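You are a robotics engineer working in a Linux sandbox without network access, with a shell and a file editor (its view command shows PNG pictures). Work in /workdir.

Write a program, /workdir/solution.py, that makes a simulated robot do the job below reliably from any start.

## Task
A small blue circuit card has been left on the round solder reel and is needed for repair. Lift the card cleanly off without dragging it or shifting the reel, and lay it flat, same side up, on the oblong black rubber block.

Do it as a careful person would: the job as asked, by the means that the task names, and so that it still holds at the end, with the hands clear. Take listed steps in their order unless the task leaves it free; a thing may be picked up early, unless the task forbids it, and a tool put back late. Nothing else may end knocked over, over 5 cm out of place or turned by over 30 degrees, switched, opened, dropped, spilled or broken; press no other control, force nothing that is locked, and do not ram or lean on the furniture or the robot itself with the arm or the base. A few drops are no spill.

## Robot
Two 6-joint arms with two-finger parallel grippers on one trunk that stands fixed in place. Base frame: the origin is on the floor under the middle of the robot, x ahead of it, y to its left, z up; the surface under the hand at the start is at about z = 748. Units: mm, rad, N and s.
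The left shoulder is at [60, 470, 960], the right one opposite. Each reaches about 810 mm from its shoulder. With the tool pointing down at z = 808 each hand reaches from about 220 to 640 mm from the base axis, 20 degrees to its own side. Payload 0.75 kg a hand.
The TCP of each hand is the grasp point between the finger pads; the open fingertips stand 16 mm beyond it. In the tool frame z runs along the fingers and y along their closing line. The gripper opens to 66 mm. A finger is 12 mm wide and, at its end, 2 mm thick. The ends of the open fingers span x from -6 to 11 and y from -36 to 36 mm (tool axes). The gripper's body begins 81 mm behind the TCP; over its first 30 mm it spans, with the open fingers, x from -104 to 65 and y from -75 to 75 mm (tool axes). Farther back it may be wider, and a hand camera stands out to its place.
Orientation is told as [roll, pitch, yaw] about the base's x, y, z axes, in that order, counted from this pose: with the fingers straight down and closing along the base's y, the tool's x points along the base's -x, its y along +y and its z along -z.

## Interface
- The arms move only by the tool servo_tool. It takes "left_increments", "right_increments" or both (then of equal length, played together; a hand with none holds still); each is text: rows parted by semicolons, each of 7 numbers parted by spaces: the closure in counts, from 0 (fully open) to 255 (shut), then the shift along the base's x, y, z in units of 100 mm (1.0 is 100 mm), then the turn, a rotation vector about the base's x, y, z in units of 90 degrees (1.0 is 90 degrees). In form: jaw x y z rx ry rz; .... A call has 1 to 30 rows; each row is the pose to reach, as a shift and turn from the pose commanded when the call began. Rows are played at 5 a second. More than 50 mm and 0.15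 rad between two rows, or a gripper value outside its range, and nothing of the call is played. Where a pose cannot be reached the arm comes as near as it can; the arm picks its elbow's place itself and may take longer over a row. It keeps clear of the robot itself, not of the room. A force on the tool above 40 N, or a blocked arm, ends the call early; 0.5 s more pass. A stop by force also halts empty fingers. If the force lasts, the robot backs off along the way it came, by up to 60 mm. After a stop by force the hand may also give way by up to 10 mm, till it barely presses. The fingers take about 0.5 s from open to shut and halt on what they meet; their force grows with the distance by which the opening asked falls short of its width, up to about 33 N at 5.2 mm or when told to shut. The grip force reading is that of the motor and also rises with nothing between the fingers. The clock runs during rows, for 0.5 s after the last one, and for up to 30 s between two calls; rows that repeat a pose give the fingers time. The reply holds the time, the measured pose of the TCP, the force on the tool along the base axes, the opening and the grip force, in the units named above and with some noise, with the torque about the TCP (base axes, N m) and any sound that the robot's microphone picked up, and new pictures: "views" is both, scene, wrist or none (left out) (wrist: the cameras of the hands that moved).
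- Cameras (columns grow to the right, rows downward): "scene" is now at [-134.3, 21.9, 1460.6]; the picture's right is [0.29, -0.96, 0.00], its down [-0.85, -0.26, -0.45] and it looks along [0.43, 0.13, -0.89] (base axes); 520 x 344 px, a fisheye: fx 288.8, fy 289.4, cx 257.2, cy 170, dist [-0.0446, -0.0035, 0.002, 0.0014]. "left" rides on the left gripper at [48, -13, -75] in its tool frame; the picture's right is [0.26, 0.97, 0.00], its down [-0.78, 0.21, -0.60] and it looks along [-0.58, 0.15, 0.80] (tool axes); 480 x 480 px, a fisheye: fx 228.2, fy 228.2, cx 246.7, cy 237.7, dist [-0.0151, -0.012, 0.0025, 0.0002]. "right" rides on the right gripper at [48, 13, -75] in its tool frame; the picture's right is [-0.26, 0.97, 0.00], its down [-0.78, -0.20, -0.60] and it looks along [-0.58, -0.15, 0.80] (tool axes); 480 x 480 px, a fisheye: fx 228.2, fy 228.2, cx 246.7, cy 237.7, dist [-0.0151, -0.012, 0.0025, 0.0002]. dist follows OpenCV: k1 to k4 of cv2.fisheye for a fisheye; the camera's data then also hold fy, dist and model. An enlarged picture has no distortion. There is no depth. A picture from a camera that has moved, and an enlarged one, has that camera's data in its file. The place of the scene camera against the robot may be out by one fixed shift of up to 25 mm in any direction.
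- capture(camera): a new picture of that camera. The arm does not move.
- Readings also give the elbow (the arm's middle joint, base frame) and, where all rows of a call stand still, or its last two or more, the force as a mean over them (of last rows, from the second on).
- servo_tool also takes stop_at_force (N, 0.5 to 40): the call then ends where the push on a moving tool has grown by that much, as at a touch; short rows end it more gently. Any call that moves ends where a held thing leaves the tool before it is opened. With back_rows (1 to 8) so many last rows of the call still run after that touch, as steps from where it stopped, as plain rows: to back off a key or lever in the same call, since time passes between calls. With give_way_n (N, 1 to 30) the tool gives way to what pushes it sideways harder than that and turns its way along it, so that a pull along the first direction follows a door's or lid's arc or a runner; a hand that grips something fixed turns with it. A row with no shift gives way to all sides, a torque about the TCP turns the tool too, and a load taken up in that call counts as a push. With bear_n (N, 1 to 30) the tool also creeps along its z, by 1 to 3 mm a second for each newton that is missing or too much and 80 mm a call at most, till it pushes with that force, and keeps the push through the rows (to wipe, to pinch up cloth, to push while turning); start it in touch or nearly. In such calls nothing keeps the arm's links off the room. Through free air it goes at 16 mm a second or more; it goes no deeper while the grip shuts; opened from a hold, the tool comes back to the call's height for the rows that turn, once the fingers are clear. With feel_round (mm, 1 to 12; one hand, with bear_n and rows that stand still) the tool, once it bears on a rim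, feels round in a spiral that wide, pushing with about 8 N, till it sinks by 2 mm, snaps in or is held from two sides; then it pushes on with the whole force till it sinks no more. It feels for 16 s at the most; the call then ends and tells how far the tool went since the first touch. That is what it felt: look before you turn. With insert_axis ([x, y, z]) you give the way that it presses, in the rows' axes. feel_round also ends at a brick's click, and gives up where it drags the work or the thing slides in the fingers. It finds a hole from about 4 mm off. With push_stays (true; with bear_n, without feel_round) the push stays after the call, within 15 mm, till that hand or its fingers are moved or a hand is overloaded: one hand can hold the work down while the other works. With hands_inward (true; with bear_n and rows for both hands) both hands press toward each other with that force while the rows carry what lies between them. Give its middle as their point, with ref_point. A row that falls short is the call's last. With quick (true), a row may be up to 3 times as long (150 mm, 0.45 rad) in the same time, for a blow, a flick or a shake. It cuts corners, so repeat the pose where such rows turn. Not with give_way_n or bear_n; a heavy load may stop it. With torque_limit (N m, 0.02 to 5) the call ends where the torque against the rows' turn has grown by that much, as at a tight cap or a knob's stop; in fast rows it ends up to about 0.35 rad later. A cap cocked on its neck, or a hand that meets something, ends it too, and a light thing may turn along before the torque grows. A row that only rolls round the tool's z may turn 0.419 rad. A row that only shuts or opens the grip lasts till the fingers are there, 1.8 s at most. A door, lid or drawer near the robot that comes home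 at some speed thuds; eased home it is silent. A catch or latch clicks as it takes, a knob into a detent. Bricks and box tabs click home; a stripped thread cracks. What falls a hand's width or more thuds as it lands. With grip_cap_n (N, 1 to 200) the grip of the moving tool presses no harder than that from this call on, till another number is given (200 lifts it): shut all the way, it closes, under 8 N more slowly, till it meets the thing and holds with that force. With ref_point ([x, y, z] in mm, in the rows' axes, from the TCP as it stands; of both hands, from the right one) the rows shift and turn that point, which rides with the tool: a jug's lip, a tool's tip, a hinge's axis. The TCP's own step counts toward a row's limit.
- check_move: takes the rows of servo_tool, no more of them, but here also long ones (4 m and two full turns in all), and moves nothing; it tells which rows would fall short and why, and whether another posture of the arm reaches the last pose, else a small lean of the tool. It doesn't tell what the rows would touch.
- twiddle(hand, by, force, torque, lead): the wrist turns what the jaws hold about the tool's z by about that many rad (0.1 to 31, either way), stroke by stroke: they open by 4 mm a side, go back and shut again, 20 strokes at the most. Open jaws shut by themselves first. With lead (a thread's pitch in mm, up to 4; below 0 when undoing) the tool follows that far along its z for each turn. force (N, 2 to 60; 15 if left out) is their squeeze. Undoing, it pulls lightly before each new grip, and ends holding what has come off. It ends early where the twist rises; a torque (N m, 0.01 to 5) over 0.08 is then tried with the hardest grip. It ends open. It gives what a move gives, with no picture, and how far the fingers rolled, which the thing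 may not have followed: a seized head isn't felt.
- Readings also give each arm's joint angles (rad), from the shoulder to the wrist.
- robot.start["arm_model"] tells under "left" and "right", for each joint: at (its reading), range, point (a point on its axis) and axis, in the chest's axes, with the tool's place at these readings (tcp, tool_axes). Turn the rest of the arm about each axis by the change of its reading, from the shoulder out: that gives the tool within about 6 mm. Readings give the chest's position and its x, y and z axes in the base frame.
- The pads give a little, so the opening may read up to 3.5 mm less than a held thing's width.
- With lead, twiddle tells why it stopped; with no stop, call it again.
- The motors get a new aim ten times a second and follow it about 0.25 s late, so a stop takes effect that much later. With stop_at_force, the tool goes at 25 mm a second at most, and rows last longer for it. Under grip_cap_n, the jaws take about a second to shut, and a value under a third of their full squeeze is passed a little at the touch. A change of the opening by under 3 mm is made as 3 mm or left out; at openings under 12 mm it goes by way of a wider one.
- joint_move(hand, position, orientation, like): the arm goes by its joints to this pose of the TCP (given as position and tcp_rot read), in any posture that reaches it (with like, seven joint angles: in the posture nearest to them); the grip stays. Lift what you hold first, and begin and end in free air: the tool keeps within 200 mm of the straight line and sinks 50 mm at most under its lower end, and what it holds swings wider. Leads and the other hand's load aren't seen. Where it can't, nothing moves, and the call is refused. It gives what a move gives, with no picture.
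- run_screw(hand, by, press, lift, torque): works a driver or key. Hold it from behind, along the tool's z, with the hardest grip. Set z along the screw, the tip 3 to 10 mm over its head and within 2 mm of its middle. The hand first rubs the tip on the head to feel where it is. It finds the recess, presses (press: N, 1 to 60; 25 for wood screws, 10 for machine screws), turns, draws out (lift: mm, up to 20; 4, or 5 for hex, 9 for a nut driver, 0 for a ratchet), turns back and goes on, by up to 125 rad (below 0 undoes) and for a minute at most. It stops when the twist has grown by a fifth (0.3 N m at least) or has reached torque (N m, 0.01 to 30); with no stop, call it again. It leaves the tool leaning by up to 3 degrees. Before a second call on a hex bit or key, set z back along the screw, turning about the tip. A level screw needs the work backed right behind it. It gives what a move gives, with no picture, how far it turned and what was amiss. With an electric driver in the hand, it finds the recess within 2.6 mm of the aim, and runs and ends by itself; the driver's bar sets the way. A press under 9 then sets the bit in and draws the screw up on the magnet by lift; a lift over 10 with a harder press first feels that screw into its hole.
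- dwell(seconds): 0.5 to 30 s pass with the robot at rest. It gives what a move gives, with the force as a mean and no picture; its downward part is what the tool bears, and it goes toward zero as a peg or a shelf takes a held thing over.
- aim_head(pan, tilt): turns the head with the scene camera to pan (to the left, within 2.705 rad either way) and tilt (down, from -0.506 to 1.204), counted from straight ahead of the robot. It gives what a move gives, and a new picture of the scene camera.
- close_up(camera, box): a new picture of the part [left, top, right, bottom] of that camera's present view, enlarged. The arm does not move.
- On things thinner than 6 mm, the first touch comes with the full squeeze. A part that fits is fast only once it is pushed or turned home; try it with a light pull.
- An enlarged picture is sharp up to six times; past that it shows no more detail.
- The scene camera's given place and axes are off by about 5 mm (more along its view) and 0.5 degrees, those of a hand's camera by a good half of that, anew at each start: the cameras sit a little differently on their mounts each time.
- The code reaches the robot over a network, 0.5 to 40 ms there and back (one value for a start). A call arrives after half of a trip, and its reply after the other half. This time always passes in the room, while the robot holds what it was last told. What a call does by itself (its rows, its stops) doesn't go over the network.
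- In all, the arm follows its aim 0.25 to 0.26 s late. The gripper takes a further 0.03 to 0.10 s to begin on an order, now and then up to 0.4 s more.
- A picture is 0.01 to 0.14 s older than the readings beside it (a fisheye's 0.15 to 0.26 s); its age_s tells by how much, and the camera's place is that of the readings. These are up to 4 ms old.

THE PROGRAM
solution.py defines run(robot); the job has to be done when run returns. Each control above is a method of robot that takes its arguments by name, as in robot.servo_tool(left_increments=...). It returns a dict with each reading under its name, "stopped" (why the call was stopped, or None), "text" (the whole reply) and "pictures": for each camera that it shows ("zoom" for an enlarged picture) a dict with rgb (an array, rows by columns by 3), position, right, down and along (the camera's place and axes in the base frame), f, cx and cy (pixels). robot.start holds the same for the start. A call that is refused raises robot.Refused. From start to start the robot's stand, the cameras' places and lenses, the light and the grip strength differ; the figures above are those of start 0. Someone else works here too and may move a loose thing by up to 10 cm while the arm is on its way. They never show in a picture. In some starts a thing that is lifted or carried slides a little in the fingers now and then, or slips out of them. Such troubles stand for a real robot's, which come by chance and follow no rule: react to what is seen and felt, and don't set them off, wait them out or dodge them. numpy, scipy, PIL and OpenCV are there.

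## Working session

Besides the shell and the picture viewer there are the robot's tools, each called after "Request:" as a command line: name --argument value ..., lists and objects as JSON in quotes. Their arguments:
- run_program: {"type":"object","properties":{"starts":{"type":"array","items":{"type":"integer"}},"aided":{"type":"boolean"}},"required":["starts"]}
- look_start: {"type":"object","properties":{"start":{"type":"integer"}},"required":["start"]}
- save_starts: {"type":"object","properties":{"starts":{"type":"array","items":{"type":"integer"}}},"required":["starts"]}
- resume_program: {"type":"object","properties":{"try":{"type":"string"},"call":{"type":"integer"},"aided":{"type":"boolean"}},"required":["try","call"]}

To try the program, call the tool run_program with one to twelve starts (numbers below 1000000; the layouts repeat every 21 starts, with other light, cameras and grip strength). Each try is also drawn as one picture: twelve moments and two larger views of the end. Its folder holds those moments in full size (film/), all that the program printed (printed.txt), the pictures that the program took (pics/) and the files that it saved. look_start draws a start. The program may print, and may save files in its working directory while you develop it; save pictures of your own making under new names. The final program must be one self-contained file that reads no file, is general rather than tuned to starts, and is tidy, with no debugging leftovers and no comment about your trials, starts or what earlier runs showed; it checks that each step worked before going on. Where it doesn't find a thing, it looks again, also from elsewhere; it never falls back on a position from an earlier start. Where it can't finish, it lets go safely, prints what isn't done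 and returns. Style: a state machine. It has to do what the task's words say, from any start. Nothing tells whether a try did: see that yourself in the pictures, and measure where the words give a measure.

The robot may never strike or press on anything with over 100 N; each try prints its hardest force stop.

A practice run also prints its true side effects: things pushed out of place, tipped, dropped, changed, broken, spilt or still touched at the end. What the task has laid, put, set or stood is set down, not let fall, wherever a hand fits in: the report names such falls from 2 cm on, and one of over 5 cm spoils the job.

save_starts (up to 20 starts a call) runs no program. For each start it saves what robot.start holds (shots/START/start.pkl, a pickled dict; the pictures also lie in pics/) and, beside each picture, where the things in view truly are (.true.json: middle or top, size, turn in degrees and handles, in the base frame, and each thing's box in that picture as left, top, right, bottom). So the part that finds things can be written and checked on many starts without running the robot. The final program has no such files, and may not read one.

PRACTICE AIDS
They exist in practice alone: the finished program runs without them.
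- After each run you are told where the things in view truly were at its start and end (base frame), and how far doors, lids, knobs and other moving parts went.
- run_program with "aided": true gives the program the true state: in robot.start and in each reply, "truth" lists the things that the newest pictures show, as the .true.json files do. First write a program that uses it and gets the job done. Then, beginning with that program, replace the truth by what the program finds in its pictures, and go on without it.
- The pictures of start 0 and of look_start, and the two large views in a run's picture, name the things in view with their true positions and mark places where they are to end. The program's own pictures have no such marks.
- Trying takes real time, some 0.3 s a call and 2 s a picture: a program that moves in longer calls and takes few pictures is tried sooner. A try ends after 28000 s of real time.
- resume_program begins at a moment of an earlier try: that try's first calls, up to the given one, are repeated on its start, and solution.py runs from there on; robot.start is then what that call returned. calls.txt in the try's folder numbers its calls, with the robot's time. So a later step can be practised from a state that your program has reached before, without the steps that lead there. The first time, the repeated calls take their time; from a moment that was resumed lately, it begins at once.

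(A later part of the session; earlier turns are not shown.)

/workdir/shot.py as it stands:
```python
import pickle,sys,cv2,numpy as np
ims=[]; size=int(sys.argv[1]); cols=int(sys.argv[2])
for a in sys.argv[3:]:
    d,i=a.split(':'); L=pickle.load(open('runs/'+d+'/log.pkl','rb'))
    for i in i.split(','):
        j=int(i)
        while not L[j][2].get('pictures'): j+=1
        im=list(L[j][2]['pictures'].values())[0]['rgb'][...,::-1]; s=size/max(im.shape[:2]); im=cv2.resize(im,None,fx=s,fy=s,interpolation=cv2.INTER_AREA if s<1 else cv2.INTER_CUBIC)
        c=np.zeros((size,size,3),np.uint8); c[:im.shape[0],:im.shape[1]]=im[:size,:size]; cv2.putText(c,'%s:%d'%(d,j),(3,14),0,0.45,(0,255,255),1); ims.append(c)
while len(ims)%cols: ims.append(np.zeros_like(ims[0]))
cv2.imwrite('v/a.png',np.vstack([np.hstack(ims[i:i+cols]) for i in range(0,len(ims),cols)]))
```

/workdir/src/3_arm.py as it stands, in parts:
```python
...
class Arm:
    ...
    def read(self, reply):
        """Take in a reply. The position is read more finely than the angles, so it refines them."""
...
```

Request:
run_program --starts '[0,1,3,4,6,7]' --aided true

```text
start 0: the program ran to its end; ended at 331 s after 276 calls; force stops 0; side effects: none; picture: runs/020_start0/film.png
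truly, at the start (base frame, mm): blue spare phone board middle [478.0, -15.0, 788.0], turned -92.0 degrees; black hard rubber block middle [385.0, 75.0, 766.0], turned -80.0 degrees; solder reel middle [487.0, -24.0, 775.0], turned -90.0 degrees; zoom knob middle [395.0, 265.0, 947.0], turned to 60.0 degrees (shut 0.0, open 240.0); microscope head middle [426.0, 260.0, 939.0], slid to -0.5 (shut -20.0, open 30.0); ring lamp dial middle [378.0, 267.0, 866.0], turned to 0.0 degrees (shut 0.0, open 180.0); gold screwdriver middle [423.0, -139.0, 767.0], turned -9.0 degrees; small phone display middle [394.0, -128.0, 761.0], turned -136.0 degrees; syringe plunger middle [450.0, -148.0, 780.0], slid to 0.0 (shut 0.0, open 45.0); steel tweezers leaf middle [373.0, -45.0, 767.0], turned to -0.0 degrees (shut 0.0, open 4.0); steel tweezers middle [380.0, -36.0, 767.0], turned 77.0 degrees; hot-air gun middle [428.0, 139.0, 789.0], turned -61.0 degrees; narrow charging board middle [405.0, -76.0, 762.0], turned -171.0 degrees; grey rubber boot middle [412.0, -158.0, 762.0], turned -115.0 degrees; cream paper strip middle [421.0, -104.0, 760.0], its own corners [[408.0, -99.0, 760.0], [408.0, -109.0, 760.0], [434.0, -109.0, 760.0], [434.0, -99.0, 760.0]], 100% lying open; paper scrap middle [449.0, -128.0, 760.0], its own corners [[433.0, -117.0, 760.0], [431.0, -134.0, 760.0], [465.0, -138.0, 760.0], [467.0, -121.0, 760.0]], 100% lying open
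truly, at the end (base frame, mm): blue spare phone board middle [439.0, -8.0, 765.0], turned -92.0 degrees; black hard rubber block middle [385.0, 76.0, 766.0], turned -81.0 degrees; solder reel middle [493.0, -22.0, 775.0], turned -93.0 degrees; phone board middle [407.0, 13.0, 764.0], turned -87.0 degrees; burnt charging port middle [394.0, 22.0, 765.0], turned -87.0 degrees; red silicone mat middle [451.0, 52.0, 761.0], turned -90.0 degrees; small shield can middle [435.0, -65.0, 761.0], turned -90.0 degrees; steel tweezers middle [381.0, -36.0, 767.0], turned 77.0 degrees; steel tweezers leaf middle [374.0, -45.0, 767.0], turned to -0.0 degrees (shut 0.0, open 4.0); scrap microphone board middle [451.0, -78.0, 763.0], turned -163.0 degrees; narrow charging board middle [405.0, -76.0, 762.0], turned -171.0 degrees; green wiping cloth middle [475.0, -94.0, 764.0], its own corners [[436.0, -66.0, 762.0], [437.0, -124.0, 763.0], [511.0, -121.0, 768.0], [515.0, -69.0, 768.0]], 93% lying open; cream paper strip middle [421.0, -104.0, 760.0], its own corners [[408.0, -99.0, 760.0], [408.0, -109.0, 760.0], [434.0, -109.0, 760.0], [434.0, -99.0, 760.0]], 100% lying open; stubby blue screwdriver middle [565.0, -30.0, 764.0], turned 37.0 degrees; paper scrap middle [449.0, -128.0, 760.0], its own corners [[433.0, -117.0, 760.0], [431.0, -134.0, 760.0], [465.0, -138.0, 760.0], [467.0, -121.0, 760.0]], 100% lying open; small phone display middle [394.0, -128.0, 761.0], turned -136.0 degrees
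truly, parts that move: zoom knob turns from 0 (shut) to 240 (open) degrees: 60 at the start, 60 to 60 on the way, 60 at the end; microscope head slides from -20 (shut) to 30 (open) mm: -0.5 at the start, -0.5 to -0.5 on the way, -0.5 at the end; ring lamp dial turns from 0 (shut) to 180 (open) degrees: 0 at the start, 0 to 0 on the way, 0 at the end; syringe plunger slides from 0 (shut) to 45 (open) mm: 0 at the start, 0 to 0 on the way, 0 at the end; steel tweezers leaf turns from 0 (shut) to 4 (open) degrees: -0 at the start, -0 to -0 on the way, -0 at the end

start 1: the program ran to its end; ended at 417 s after 330 calls; force stops 0; side effects: spare board is still touched; picture: runs/020_start1/film.png
truly, at the start (base frame, mm): blue spare phone board middle [429.0, 34.0, 788.0], turned -92.0 degrees; black hard rubber block middle [335.0, 125.0, 766.0], turned -80.0 degrees; solder reel middle [437.0, 26.0, 775.0], turned -90.0 degrees; zoom knob middle [345.0, 315.0, 947.0], turned to 60.0 degrees (shut 0.0, open 240.0); microscope head middle [376.0, 310.0, 939.0], slid to -0.3 (shut -20.0, open 30.0); ring lamp dial middle [328.0, 317.0, 866.0], turned to 0.0 degrees (shut 0.0, open 180.0); focus knob middle [515.0, 291.0, 863.0], turned to -3.2 degrees (shut -200.0, open 300.0); hot-air gun middle [378.0, 188.0, 789.0], turned -61.0 degrees; syringe plunger middle [400.0, -98.0, 780.0], slid to 0.0 (shut 0.0, open 45.0); gold screwdriver middle [373.0, -89.0, 767.0], turned -9.0 degrees; grey rubber boot middle [362.0, -107.0, 762.0], turned -115.0 degrees; small phone display middle [344.0, -78.0, 761.0], turned -136.0 degrees; cream paper strip middle [371.0, -54.0, 760.0], its own corners [[358.0, -49.0, 760.0], [358.0, -59.0, 760.0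], [384.0, -59.0, 760.0], [384.0, -49.0, 760.0]], 100% lying open; paper scrap middle [399.0, -78.0, 760.0], its own corners [[383.0, -67.0, 760.0], [381.0, -84.0, 760.0], [415.0, -88.0, 760.0], [417.0, -71.0, 760.0]], 100% lying open; narrow charging board middle [355.0, -26.0, 762.0], turned -171.0 degrees; flux syringe middle [469.0, -103.0, 776.0], turned 175.0 degrees
truly, at the end (base frame, mm): blue spare phone board middle [418.0, 33.0, 804.0], turned -90.0 degrees; black hard rubber block middle [341.0, 126.0, 766.0], turned -74.0 degrees; solder reel middle [435.0, 27.0, 775.0], turned -91.0 degrees; phone board middle [365.0, 63.0, 764.0], turned -88.0 degrees; red silicone mat middle [400.0, 102.0, 761.0], turned -90.0 degrees; burnt charging port middle [352.0, 73.0, 765.0], turned -88.0 degrees; small shield can middle [385.0, -15.0, 761.0], turned -90.0 degrees; scrap microphone board middle [401.0, -28.0, 763.0], turned -162.0 degrees; green wiping cloth middle [425.0, -44.0, 764.0], its own corners [[386.0, -16.0, 762.0], [387.0, -74.0, 763.0], [461.0, -70.0, 768.0], [464.0, -18.0, 768.0]], 93% lying open; stubby blue screwdriver middle [515.0, 20.0, 764.0], turned 37.0 degrees; steel tweezers middle [330.0, 14.0, 767.0], turned 77.0 degrees; narrow charging board middle [355.0, -26.0, 762.0], turned -171.0 degrees; steel tweezers leaf middle [323.0, 5.0, 767.0], turned to -0.0 degrees (shut 0.0, open 4.0); blue side cutters middle [507.0, -32.0, 771.0], turned -90.0 degrees; cream paper strip middle [371.0, -54.0, 760.0], its own corners [[358.0, -49.0, 760.0], [358.0, -59.0, 760.0], [384.0, -59.0, 760.0], [384.0, -49.0, 760.0]], 100% lying open; teal cleaning toothbrush middle [523.0, -7.0, 768.0], turned -148.0 degrees
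truly, parts that move: zoom knob turns from 0 (shut) to 240 (open) degrees: 60 at the start, 60 to 60 on the way, 60 at the end; microscope head slides from -20 (shut) to 30 (open) mm: -0.3 at the start, -0.3 to -0.3 on the way, -0.3 at the end; ring lamp dial turns from 0 (shut) to 180 (open) degrees: 0 at the start, 0 to 0 on the way, 0 at the end; focus knob turns from -200 (shut) to 300 (open) degrees: -3.2 at the start, -3.2 to -3.2 on the way, -3.2 at the end; syringe plunger slides from 0 (shut) to 45 (open) mm: 0 at the start, 0 to 0 on the way, 0 at the end; steel tweezers leaf turns from 0 (shut) to 4 (open) degrees: -0 at the start, -0 to -0 on the way, -0 at the end

start 3: the program ran to its end; ended at 216 s after 179 calls; force stops 0; side effects: none; picture: runs/020_start3/film.png
truly, at the start (base frame, mm): blue spare phone board middle [480.0, -16.0, 788.0], turned -92.0 degrees; black hard rubber block middle [385.0, 75.0, 766.0], turned -80.0 degrees; solder reel middle [487.0, -24.0, 775.0], turned -90.0 degrees; zoom knob middle [395.0, 265.0, 947.0], turned to 60.0 degrees (shut 0.0, open 240.0); microscope head middle [426.0, 260.0, 939.0], slid to -0.3 (shut -20.0, open 30.0); ring lamp dial middle [378.0, 267.0, 866.0], turned to 0.0 degrees (shut 0.0, open 180.0); hot-air gun middle [428.0, 139.0, 789.0], turned -61.0 degrees; focus knob middle [565.0, 241.0, 863.0], turned to -3.2 degrees (shut -200.0, open 300.0); steel tweezers leaf middle [373.0, -45.0, 767.0], turned to -0.0 degrees (shut 0.0, open 4.0); lid middle [426.0, 327.0, 787.0], turned -90.0 degrees; steel tweezers middle [380.0, -36.0, 767.0], turned 77.0 degrees; white coded backlight module middle [409.0, 298.0, 761.0], turned -98.0 degrees; red silicone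 mat middle [450.0, 52.0, 761.0], turned -90.0 degrees; small phone display middle [394.0, -128.0, 761.0], turned -136.0 degrees; phone board middle [421.0, 14.0, 764.0], turned -89.0 degrees; narrow charging board middle [405.0, -76.0, 762.0], turned -171.0 degrees
truly, at the end (base frame, mm): blue spare phone board middle [426.0, -14.0, 765.0], turned -86.0 degrees; black hard rubber block middle [385.0, 75.0, 766.0], turned -80.0 degrees; solder reel middle [484.0, -22.0, 775.0], turned -90.0 degrees; phone board middle [418.0, 13.0, 764.0], turned -89.0 degrees; burnt charging port middle [405.0, 23.0, 765.0], turned -89.0 degrees; red silicone mat middle [450.0, 52.0, 761.0], turned -90.0 degrees; steel tweezers middle [380.0, -37.0, 767.0], turned 71.0 degrees; steel tweezers leaf middle [372.0, -44.0, 767.0], turned to -0.0 degrees (shut 0.0, open 4.0); small shield can middle [435.0, -66.0, 761.0], turned -90.0 degrees; narrow charging board middle [405.0, -76.0, 762.0], turned -171.0 degrees; scrap microphone board middle [451.0, -78.0, 763.0], turned -162.0 degrees; green wiping cloth middle [475.0, -94.0, 764.0], its own corners [[436.0, -66.0, 762.0], [437.0, -124.0, 763.0], [511.0, -120.0, 768.0], [514.0, -68.0, 768.0]], 93% lying open; cream paper strip middle [421.0, -104.0, 760.0], its own corners [[408.0, -99.0, 760.0], [408.0, -109.0, 760.0], [434.0, -109.0, 760.0], [434.0, -99.0, 760.0]], 100% lying open; paper scrap middle [449.0, -128.0, 760.0], its own corners [[433.0, -117.0, 760.0], [431.0, -134.0, 760.0], [465.0, -138.0, 760.0], [467.0, -121.0, 760.0]], 100% lying open; small phone display middle [394.0, -128.0, 761.0], turned -136.0 degrees; gold screwdriver middle [423.0, -139.0, 767.0], turned -9.0 degrees
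truly, parts that move: zoom knob turns from 0 (shut) to 240 (open) degrees: 60 at the start, 60 to 60 on the way, 60 at the end; microscope head slides from -20 (shut) to 30 (open) mm: -0.3 at the start, -0.3 to -0.3 on the way, -0.3 at the end; ring lamp dial turns from 0 (shut) to 180 (open) degrees: 0 at the start, 0 to 0 on the way, 0 at the end; focus knob turns from -200 (shut) to 300 (open) degrees: -3.2 at the start, -3.2 to -3.2 on the way, -3.2 at the end; steel tweezers leaf turns from 0 (shut) to 4 (open) degrees: -0 at the start, -0 to -0 on the way, -0 at the end; syringe plunger slides from 0 (shut) to 45 (open) mm: 0 at the start, 0 to 0 on the way, 0 at the end

start 4: the program ran to its end; ended at 278 s after 230 calls; force stops 0; side effects: spare board is still touched; picture: runs/020_start4/film.png
truly, at the start (base frame, mm): blue spare phone board middle [429.0, 34.0, 788.0], turned -92.0 degrees; black hard rubber block middle [335.0, 125.0, 766.0], turned -80.0 degrees; solder reel middle [437.0, 26.0, 775.0], turned -90.0 degrees; microscope head middle [375.0, 310.0, 939.0], slid to -0.3 (shut -20.0, open 30.0); zoom knob middle [345.0, 315.0, 947.0], turned to 60.0 degrees (shut 0.0, open 240.0); ring lamp dial middle [328.0, 317.0, 866.0], turned to 0.0 degrees (shut 0.0, open 180.0); syringe plunger middle [400.0, -98.0, 780.0], slid to 0.0 (shut 0.0, open 45.0); gold screwdriver middle [373.0, -89.0, 767.0], turned -9.0 degrees; small phone display middle [344.0, -78.0, 761.0], turned -136.0 degrees; narrow charging board middle [355.0, -26.0, 762.0], turned -171.0 degrees; steel tweezers middle [330.0, 14.0, 767.0], turned 77.0 degrees; cream paper strip middle [371.0, -54.0, 760.0], its own corners [[358.0, -49.0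, 760.0], [358.0, -59.0, 760.0], [384.0, -59.0, 760.0], [384.0, -49.0, 760.0]], 100% lying open; steel tweezers leaf middle [323.0, 5.0, 767.0], turned to -0.0 degrees (shut 0.0, open 4.0); grey rubber boot middle [362.0, -107.0, 762.0], turned -115.0 degrees; scrap microphone board middle [401.0, -28.0, 763.0], turned -162.0 degrees; small shield can middle [385.0, -15.0, 761.0], turned -90.0 degrees
truly, at the end (base frame, mm): blue spare phone board middle [392.0, 40.0, 797.0], turned -90.0 degrees; black hard rubber block middle [331.0, 124.0, 766.0], turned -86.0 degrees; solder reel middle [451.0, 26.0, 775.0], turned -77.0 degrees; phone board middle [371.0, 64.0, 764.0], turned -87.0 degrees; burnt charging port middle [358.0, 73.0, 765.0], turned -87.0 degrees; red silicone mat middle [400.0, 102.0, 761.0], turned -90.0 degrees; small shield can middle [385.0, -15.0, 761.0], turned -90.0 degrees; steel tweezers middle [330.0, 13.0, 767.0], turned 78.0 degrees; steel tweezers leaf middle [323.0, 5.0, 767.0], turned to -0.0 degrees (shut 0.0, open 4.0); scrap microphone board middle [401.0, -28.0, 763.0], turned -162.0 degrees; narrow charging board middle [355.0, -26.0, 762.0], turned -171.0 degrees; green wiping cloth middle [425.0, -44.0, 764.0], its own corners [[386.0, -16.0, 762.0], [387.0, -74.0, 763.0], [461.0, -71.0, 768.0], [464.0, -18.0, 768.0]], 93% lying open; cream paper strip middle [371.0, -54.0, 760.0], its own corners [[358.0, -49.0, 760.0], [358.0, -59.0, 760.0], [384.0, -59.0, 760.0], [384.0, -49.0, 760.0]], 100% lying open; stubby blue screwdriver middle [515.0, 20.0, 764.0], turned 37.0 degrees; paper scrap middle [399.0, -78.0, 760.0], its own corners [[383.0, -67.0, 760.0], [381.0, -84.0, 760.0], [415.0, -88.0, 760.0], [417.0, -71.0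, 760.0]], 100% lying open; blue side cutters middle [507.0, -31.0, 771.0], turned -90.0 degrees
truly, parts that move: microscope head slides from -20 (shut) to 30 (open) mm: -0.3 at the start, -0.3 to -0.3 on the way, -0.3 at the end; zoom knob turns from 0 (shut) to 240 (open) degrees: 60 at the start, 60 to 60 on the way, 60 at the end; ring lamp dial turns from 0 (shut) to 180 (open) degrees: 0 at the start, 0 to 0 on the way, 0 at the end; syringe plunger slides from 0 (shut) to 45 (open) mm: 0 at the start, 0 to 0 on the way, 0 at the end; steel tweezers leaf turns from 0 (shut) to 4 (open) degrees: -0 at the start, -0 to -0 on the way, -0 at the end; focus knob turns from -200 (shut) to 300 (open) degrees: -3.2 at the start, -3.2 to -3.2 on the way, -3.2 at the end

start 6: the program ran to its end; ended at 431 s after 349 calls; force stops 0; side effects: none; picture: runs/020_start6/film.png
truly, at the start (base frame, mm): blue spare phone board middle [480.0, -16.0, 788.0], turned -92.0 degrees; black hard rubber block middle [385.0, 75.0, 766.0], turned -80.0 degrees; solder reel middle [487.0, -24.0, 775.0], turned -90.0 degrees; zoom knob middle [395.0, 265.0, 947.0], turned to 60.0 degrees (shut 0.0, open 240.0); microscope head middle [426.0, 260.0, 939.0], slid to -0.3 (shut -20.0, open 30.0); ring lamp dial middle [378.0, 267.0, 866.0], turned to 0.0 degrees (shut 0.0, open 180.0); hot-air gun middle [428.0, 139.0, 789.0], turned -61.0 degrees; red silicone mat middle [450.0, 52.0, 761.0], turned -90.0 degrees; phone board middle [421.0, 14.0, 764.0], turned -89.0 degrees; focus knob middle [565.0, 241.0, 863.0], turned to -3.2 degrees (shut -200.0, open 300.0); steel tweezers leaf middle [373.0, -45.0, 767.0], turned to -0.0 degrees (shut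 0.0, open 4.0); steel tweezers middle [380.0, -36.0, 767.0], turned 77.0 degrees; white coded backlight module middle [409.0, 298.0, 761.0], turned -98.0 degrees; lid middle [426.0, 327.0, 787.0], turned -90.0 degrees; green tip cleaner tin middle [426.0, 327.0, 781.0], turned -90.0 degrees; small phone display middle [394.0, -128.0, 761.0], turned -136.0 degrees
truly, at the end (base frame, mm): blue spare phone board middle [448.0, -14.0, 764.0], turned -91.0 degrees; black hard rubber block middle [385.0, 75.0, 766.0], turned -80.0 degrees; phone board middle [408.0, 11.0, 764.0], turned -96.0 degrees; red silicone mat middle [450.0, 51.0, 761.0], turned -90.0 degrees; burnt charging port middle [397.0, 22.0, 765.0], turned -96.0 degrees; small shield can middle [435.0, -65.0, 761.0], turned -90.0 degrees; scrap microphone board middle [451.0, -78.0, 763.0], turned -163.0 degrees; steel tweezers middle [380.0, -37.0, 767.0], turned 80.0 degrees; steel tweezers leaf middle [373.0, -46.0, 767.0], turned to -0.0 degrees (shut 0.0, open 4.0); narrow charging board middle [405.0, -76.0, 762.0], turned -171.0 degrees; green wiping cloth middle [475.0, -95.0, 764.0], its own corners [[436.0, -66.0, 762.0], [436.0, -124.0, 763.0], [510.0, -122.0, 769.0], [515.0, -69.0, 768.0]], 94% lying open; cream paper strip middle [421.0, -104.0, 760.0], its own corners [[408.0, -99.0, 760.0], [408.0, -109.0, 760.0], [434.0, -109.0, 760.0], [434.0, -99.0, 760.0]], 100% lying open; stubby blue screwdriver middle [565.0, -30.0, 764.0], turned 37.0 degrees; blue side cutters middle [557.0, -82.0, 771.0], turned -90.0 degrees; paper scrap middle [449.0, -128.0, 760.0], its own corners [[433.0, -117.0, 760.0], [431.0, -134.0, 760.0], [465.0, -138.0, 760.0], [467.0, -121.0, 760.0]], 100% lying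 open; black wire offcut middle [450.0, -128.0, 761.0], turned -96.0 degrees
truly, parts that move: zoom knob turns from 0 (shut) to 240 (open) degrees: 60 at the start, 60 to 60 on the way, 60 at the end; microscope head slides from -20 (shut) to 30 (open) mm: -0.3 at the start, -0.3 to -0.3 on the way, -0.3 at the end; ring lamp dial turns from 0 (shut) to 180 (open) degrees: 0 at the start, 0 to 0 on the way, 0 at the end; focus knob turns from -200 (shut) to 300 (open) degrees: -3.2 at the start, -3.2 to -3.2 on the way, -3.2 at the end; steel tweezers leaf turns from 0 (shut) to 4 (open) degrees: -0 at the start, -0 to -0 on the way, -0 at the end; syringe plunger slides from 0 (shut) to 45 (open) mm: 0 at the start, 0 to 0 on the way, 0 at the end

start 7: the program ran to its end; ended at 213 s after 177 calls; force stops 0; side effects: none; picture: runs/020_start7/film.png
truly, at the start (base frame, mm): blue spare phone board middle [430.0, 34.0, 788.0], turned -92.0 degrees; black hard rubber block middle [335.0, 125.0, 766.0], turned -80.0 degrees; solder reel middle [437.0, 26.0, 775.0], turned -90.0 degrees; zoom knob middle [345.0, 315.0, 947.0], turned to 60.0 degrees (shut 0.0, open 240.0); microscope head middle [376.0, 310.0, 939.0], slid to -0.3 (shut -20.0, open 30.0); ring lamp dial middle [328.0, 317.0, 866.0], turned to 0.0 degrees (shut 0.0, open 180.0); focus knob middle [515.0, 291.0, 863.0], turned to -3.2 degrees (shut -200.0, open 300.0); steel tweezers leaf middle [323.0, 5.0, 767.0], turned to -0.0 degrees (shut 0.0, open 4.0); steel tweezers middle [330.0, 14.0, 767.0], turned 77.0 degrees; microscope middle [425.0, 399.0, 895.0], turned -98.0 degrees; narrow charging board middle [355.0, -26.0, 762.0], turned -171.0 degrees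; small phone display middle [344.0, -78.0, 761.0], turned -136.0 degrees; gold screwdriver middle [373.0, -89.0, 767.0], turned -9.0 degrees; syringe plunger middle [400.0, -98.0, 780.0], slid to 0.0 (shut 0.0, open 45.0); cream paper strip middle [371.0, -54.0, 760.0], its own corners [[358.0, -49.0, 760.0], [358.0, -59.0, 760.0], [384.0, -59.0, 760.0], [384.0, -49.0, 760.0]], 100% lying open; small shield can middle [385.0, -15.0, 761.0], turned -90.0 degrees
truly, at the end (base frame, mm): blue spare phone board middle [381.0, 35.0, 765.0], turned -88.0 degrees; black hard rubber block middle [336.0, 125.0, 766.0], turned -79.0 degrees; solder reel middle [435.0, 28.0, 775.0], turned -90.0 degrees; phone board middle [372.0, 64.0, 764.0], turned -89.0 degrees; burnt charging port middle [359.0, 74.0, 765.0], turned -89.0 degrees; steel tweezers middle [330.0, 14.0, 767.0], turned 78.0 degrees; small shield can middle [385.0, -15.0, 761.0], turned -90.0 degrees; steel tweezers leaf middle [323.0, 5.0, 767.0], turned to -0.0 degrees (shut 0.0, open 4.0); red silicone mat middle [400.0, 102.0, 761.0], turned -90.0 degrees; scrap microphone board middle [401.0, -28.0, 763.0], turned -162.0 degrees; narrow charging board middle [355.0, -26.0, 762.0], turned -171.0 degrees; green wiping cloth middle [425.0, -44.0, 764.0], its own corners [[386.0, -16.0, 762.0], [387.0, -74.0, 763.0], [461.0, -70.0, 768.0], [464.0, -18.0, 768.0]], 93% lying open; cream paper strip middle [371.0, -54.0, 760.0], its own corners [[358.0, -49.0, 760.0], [358.0, -59.0, 760.0], [384.0, -59.0, 760.0], [384.0, -49.0, 760.0]], 100% lying open; paper scrap middle [399.0, -78.0, 760.0], its own corners [[383.0, -67.0, 760.0], [381.0, -84.0, 760.0], [415.0, -88.0, 760.0], [417.0, -71.0, 760.0]], 100%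 lying open; small phone display middle [344.0, -78.0, 761.0], turned -136.0 degrees; black wire offcut middle [400.0, -78.0, 761.0], turned -96.0 degrees
truly, parts that move: zoom knob turns from 0 (shut) to 240 (open) degrees: 60 at the start, 60 to 60 on the way, 60 at the end; microscope head slides from -20 (shut) to 30 (open) mm: -0.3 at the start, -0.3 to -0.3 on the way, -0.3 at the end; ring lamp dial turns from 0 (shut) to 180 (open) degrees: 0 at the start, 0 to 0 on the way, 0 at the end; focus knob turns from -200 (shut) to 300 (open) degrees: -3.2 at the start, -3.2 to -3.2 on the way, -3.2 at the end; steel tweezers leaf turns from 0 (shut) to 4 (open) degrees: -0 at the start, -0 to -0 on the way, -0 at the end; syringe plunger slides from 0 (shut) to 45 (open) mm: 0 at the start, 0 to 0 on the way, 0 at the end
```

```bash
cd /workdir && cat > drops.py <<'E'
import glob,re,sys
for d in sorted(glob.glob('runs/%s_*'%sys.argv[1])):
    tr=open(d+'/trace.txt').read(); res=open(d+'/res.txt').read().split('\n'); print(d[5:],'TRACE' if 'Traceback' in tr else '',[r for r in res if 'lost' in r])
    for r,part in zip(res,tr.split('\nDROP')[1:]):
        st=' '.join(l[:2] for l in part.split('\n') if re.fullmatch('[A-Z_]+',l))
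        g=['op%s B[%s]'%(m[2],' '.join(m[3].split()[::2])) for m in re.finditer(r'\nGRIP\n.*?-> (\w+) .*? op ([\d.]+) .*?cornerB in card \[(.*?)\] lean ([-\d.]+)',part,re.S)]
        print('  ',re.sub(r' +',' ',r.replace('.0','')),'|',st.replace('RE FI ME AP GR LI','ok'),g)
E
python3 drops.py 020
```

```text
020_start0  []
   drop 0 u1.7 call 48 at [-94 52 772] y-81 t1 -> FIND_BLOCK 32s moved {} | ok ['op31.4 B[0.9 -2.1]']
   drop 1 u1 call 80 at [-85 21 770] y-82 t9 -> FIND_BLOCK 30s moved {'phone board': 4, 'harging port': 3} | ok ['op31.4 B[-1.0 -1.5]']
   drop 2 u1.5 call 111 at [-91 42 772] y-80 t0 -> FIND_BLOCK 34s moved {} | ok ['op31.4 B[-2.7 -1.7]']
   drop 3 u1.6 call 145 at [-92 45 772] y-80 t0 -> FIND_BLOCK 30s moved {} | ok ['op31.4 B[-1.0 -2.6]']
   drop 4 u0.5 call 175 at [-42 13 765] y-86 t3 -> GIVE_UP 129s moved {'solder reel': 8, 'phone board': 10, 'harging port': 11} | RE FI ME AP GR RE FI ME AP GR RE FI ME AP GR RE FI ME AP GR ['op0.6 B[19.8 0.0]', 'op0.0 B[19.6 0.1]', 'op0.0 B[20.4 0.1]', 'op0.0 B[20.8 0.9]']
020_start1  []
   drop 0 u1.9 call 38 at [-91 63 772] y-81 t4 -> FIND_BLOCK 36s moved {} | ok ['op31.5 B[-0.5 -2.5]']
   drop 1 u1.6 call 71 at [-89 50 772] y-81 t1 -> FIND_BLOCK 35s moved {} | ok ['op31.5 B[0.4 -2.4]']
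   drop 2 u1.1 call 106 at [-83 24 770] y-82 t9 -> FIND_BLOCK 33s moved {'phone board': 6, 'harging port': 6} | ok ['op31.5 B[-0.1 -2.4]']
   drop 3 u2.2 call 139 at [-88 71 772] y-82 t0 -> FIND_BLOCK 207s moved {'rubber block': 5} | RE FI ME AP RE FI ME AP RE FI ME AP ok ['op31.5 B[-0.1 -1.4]']
   drop 4 u0.1 call 300 at [-18 5 788] y-89 t0 -> FIND_BLOCK 35s moved {} | ok ['op31.5 B[19.6 -2.4]']
020_start3  []
   drop 0 u1 call 40 at [-81 20 769] y-82 t11 -> FIND_BLOCK 33s moved {} | ok ['op31.4 B[1.2 -1.7]']
   drop 1 u1.3 call 73 at [-88 31 770] y-80 t5 -> FIND_BLOCK 34s moved {} | ok ['op31.4 B[-0.8 -1.6]']
   drop 2 u1 call 106 at [-81 19 770] y-82 t9 -> FIND_BLOCK 33s moved {'phone board': 3, 'harging port': 3} | ok ['op31.4 B[-0.8 -2.7]']
   drop 3 u1.6 call 139 at [-91 50 772] y-82 t1 -> FIND_BLOCK 32s moved {} | ok ['op31.4 B[-1.2 -2.1]']
   drop 4 u0.3 call 169 at [-58 8 765] y-86 t178 -> GIVE_UP 11s moved {} | RE FI ME []
020_start4  []
   drop 0 u2 call 42 at [-102 67 772] y-81 t0 -> FIND_BLOCK 33s moved {'rubber block': 3} | ok ['op31.5 B[-0.9 -1.7]']
   drop 1 u2.4 call 74 at [-105 79 772] y-80 t0 -> FIND_BLOCK 37s moved {} | ok ['op31.5 B[-0.6 -1.3]']
   drop 2 u1.2 call 108 at [-85 35 769] y-80 t8 -> FIND_BLOCK 30s moved {'phone board': 6} | ok ['op31.5 B[0.4 -0.9]']
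   drop 3 u2 call 139 at [-103 68 772] y-80 t0 -> FIND_BLOCK 39s moved {} | ok ['op31.5 B[-1.3 -3.7]']
   drop 4 u0.5 call 176 at [-41 14 765] y-87 t3 -> FIND_BLOCK 68s moved {'solder reel': 15, 'phone board': 6, 'harging port': 6} | RE FI ME AP GR ok ['op0.0 B[20.1 2.1]', 'op31.5 B[19.4 -1.6]']
020_start6  []
   drop 0 u1.7 call 40 at [-94 52 772] y-81 t1 -> FIND_BLOCK 32s moved {} | ok ['op31.3 B[-1.6 -3.2]']
   drop 1 u2.2 call 73 at [-99 73 772] y-80 t0 -> FIND_BLOCK 31s moved {} | ok ['op31.3 B[-0.7 -1.1]']
   drop 2 u1.4 call 103 at [-92 39 772] y-82 t0 -> FIND_BLOCK 31s moved {} | ok ['op31.3 B[-2.0 -1.6]']
   drop 3 u0.5 call 134 at [-49 14 766] y-85 t5 -> FIND_BLOCK 141s moved {'solder reel': 5, 'phone board': 3, 'harging port': 3} | RE FI ME AP GR RE FI ME AP GR RE FI ME AP GR ok ['op14.6 B[21.8 1.0]', 'op0.3 B[19.2 0.7]', 'op0.0 B[22.1 0.3]', 'op31.3 B[-18.5 -0.8]']
   drop 4 u0.4 call 250 at [-40 14 764] y-88 t0 -> GIVE_UP 127s moved {'solder reel': 7, 'phone board': 10, 'harging port': 8} | RE FI ME AP GR RE FI ME AP GR RE FI ME AP GR ok ['op0.0 B[18.0 2.3]', 'op0.0 B[21.8 1.2]', 'op0.0 B[20.5 0.9]', 'op31.3 B[22.3 -0.3]']
020_start7  []
   drop 0 u0.7 call 38 at [-65 19 767] y-81 t7 -> FIND_BLOCK 33s moved {} | ok ['op31.5 B[-0.0 -2.2]']
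   drop 1 u1.8 call 71 at [-93 57 772] y-83 t2 -> FIND_BLOCK 33s moved {} | ok ['op31.5 B[0.4 -1.3]']
   drop 2 u2.1 call 103 at [-92 66 772] y-81 t0 -> FIND_BLOCK 33s moved {} | ok ['op31.5 B[1.6 -1.6]']
   drop 3 u2.4 call 135 at [-95 78 772] y-81 t0 -> FIND_BLOCK 33s moved {} | ok ['op31.5 B[-1.1 -2.4]']
   drop 4 u0.2 call 167 at [-54 7 765] y-88 t178 -> GIVE_UP 12s moved {} | RE FI ME []
```

```bash
cd /workdir && sed -n '/^DROP 3/,/^DROP 4/p' runs/020_start1/trace.txt | cut -c1-170 | sed 's/ blue .*//; s/ | *$//' | grep -v -E '^ +[0-9]+ t=|level' | head -36; python3 shot.py 400 3 020_start1:156,160,166
```

```text
DROP 3 u 2.17 {'name': 'blue spare phone board', 'centre': [347.0, 98.0, 772.0], 'size': [49.0, 32.0, 3.0], 'yaw': -82.0, 'tilt': 0, 'foot_top_z': [770.0, 773.0]}
RECOVER
  -> FIND_CARD card [355.8  88.7 805.2] y95.5 s0.7 block [347.0 117.2 781.5] y98.2 s0.1 q [0.96, 0.88, 0.95, 0.46, 1.0, 2.27] op 66.0 0.1
FIND_CARD
  -> MEASURE card [347.3  79.9 807.4] y98.4 s16.7 block [347.0 117.2 781.5] y98.2 s0.1 q [0.97, 0.71, 0.8, 0.37, 1.25, 2.51] op 66.0 0.0
MEASURE
  -> APPROACH card [353.5  87.5 784.3] y96.6 s0.6 block [347.0 117.2 781.5] y98.2 s0.1 q [1.0, 0.9, 0.88, 0.45, 1.03, 2.31] op 66.0 0.0
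APPROACH
      nudge [ 9.2  2.3 -0.2] [-11.9  -1.1  -2.8] shares [-1.0 -8.0 -0.6 -0.3  5.2 -1.9]
      nudge [-0.5 -2.5  2.8] [11.2  1.3  0.8] shares [ 0.7  0.7  1.7  0.2 -4.9  0.5]
      nudge [-7.7  2.2 -0.5] [-0.5  0.1  2.4] shares [ 1.9  6.4 -0.2  0.1  0.2  1.6]
      nudge [ 0.1 -3.5  1.7] [11.1  1.1  0.5] shares [-0.1  0.2  1.3  0.0 -4.9  0.3]
      nudge [-7.5  0.3 -2.2] [-0.5 -0.0  2.2] shares [ 0.6  6.4 -0.9  0.0  0.2  1.6]
      nudge [ 0.5 -3.8  2.0] [11.6  1.3  0.4] shares [-0.2 -0.1  1.5  0.1 -5.1  0.3]
      nudge [-7.9  0.8 -2.7] [-0.2 -0.2  2.4] shares [ 1.0  6.6 -1.1 -0.2  0.1  1.7]
  -> RECOVER card [355.7  89.0 783.8] y95.6 s0.5 block [347.0 117.2 781.5] y98.2 s0.1 q [0.96, 0.95, 0.95, 0.47, 0.93, 2.23] op 42.1 0.0
     cornerB in card [-0.1 -1.0 10.7] lean 24.8 yaxis [0.0 0.5] card in block [-29.2  -4.6   2.3]
RECOVER
  -> FIND_CARD card [355.7  89.0 783.8] y95.6 s0.5 block [347.0 117.2 781.5] y98.2 s0.1 q [0.96, 0.91, 0.9, 0.44, 1.02, 2.28] op 66.0 0.0
FIND_CARD
  -> MEASURE card [347.1  81.7 807.5] y98.3 s16.4 block [347.0 117.2 781.5] y98.2 s0.1 q [0.97, 0.71, 0.8, 0.37, 1.24, 2.51] op 66.0 0.0
MEASURE
  -> APPROACH card [353.4  87.5 784.3] y96.6 s0.6 block [347.0 117.2 781.5] y98.2 s0.1 q [1.0, 0.91, 0.89, 0.45, 1.03, 2.31] op 66.0 0.1
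APPROACH
      nudge [8.9 5.9 2.7] [-12.3  -0.7  -2.7] shares [ 1.4 -7.9  0.6 -0.0  5.4 -1.8]
      nudge [-1.6  0.4 -1.4] [0.6 0.4 0.9] shares [ 0.5  1.4 -0.6  0.2 -0.3  0.7]
      nudge [ 0.8 -3.3  1.9] [11.7  1.0  0.1] shares [ 0.1 -0.4  1.4 -0.2 -5.1  0.0]
      nudge [-8.3 -0.5 -4.3] [-0.7  0.0  2.2] shares [ 0.1  7.2 -1.8  0.1  0.3  1.5]
      nudge [ 0.3 -3.0  1.3] [12.1  1.6  0.8] shares [ 0.3  0.2  1.1  0.3 -5.3  0.5]
      nudge [-7.8 -0.0 -2.6] [-0.7 -0.2  1.9] shares [ 0.4  6.5 -1.1 -0.1  0.3  1.3]
      nudge [ 0.6 -2.5  4.0] [11.7  0.7  0.4] shares [ 0.9 -0.4  2.2 -0.3 -5.1  0.3]
  -> RECOVER card [363.1  88.8 784.7] y93.5 s0.3 block [347.0 117.2 781.5] y98.2 s0.1 q [0.95, 0.95, 0.96, 0.49, 0.92, 2.24] op 42.1 0.0
     cornerB in card [-0.8 -0.2 10.7] lean 25.6 yaxis [-0.1  0.1] card in block [-30.4 -11.9   3.2]
RECOVER
  -> FIND_CARD card [363.1  88.8 784.7] y93.5 s0.3 block [347.0 117.2 781.5] y98.2 s0.1 q [0.95, 0.9, 0.94, 0.46, 0.98, 2.29] op 66.0 0.1
FIND_CARD
```

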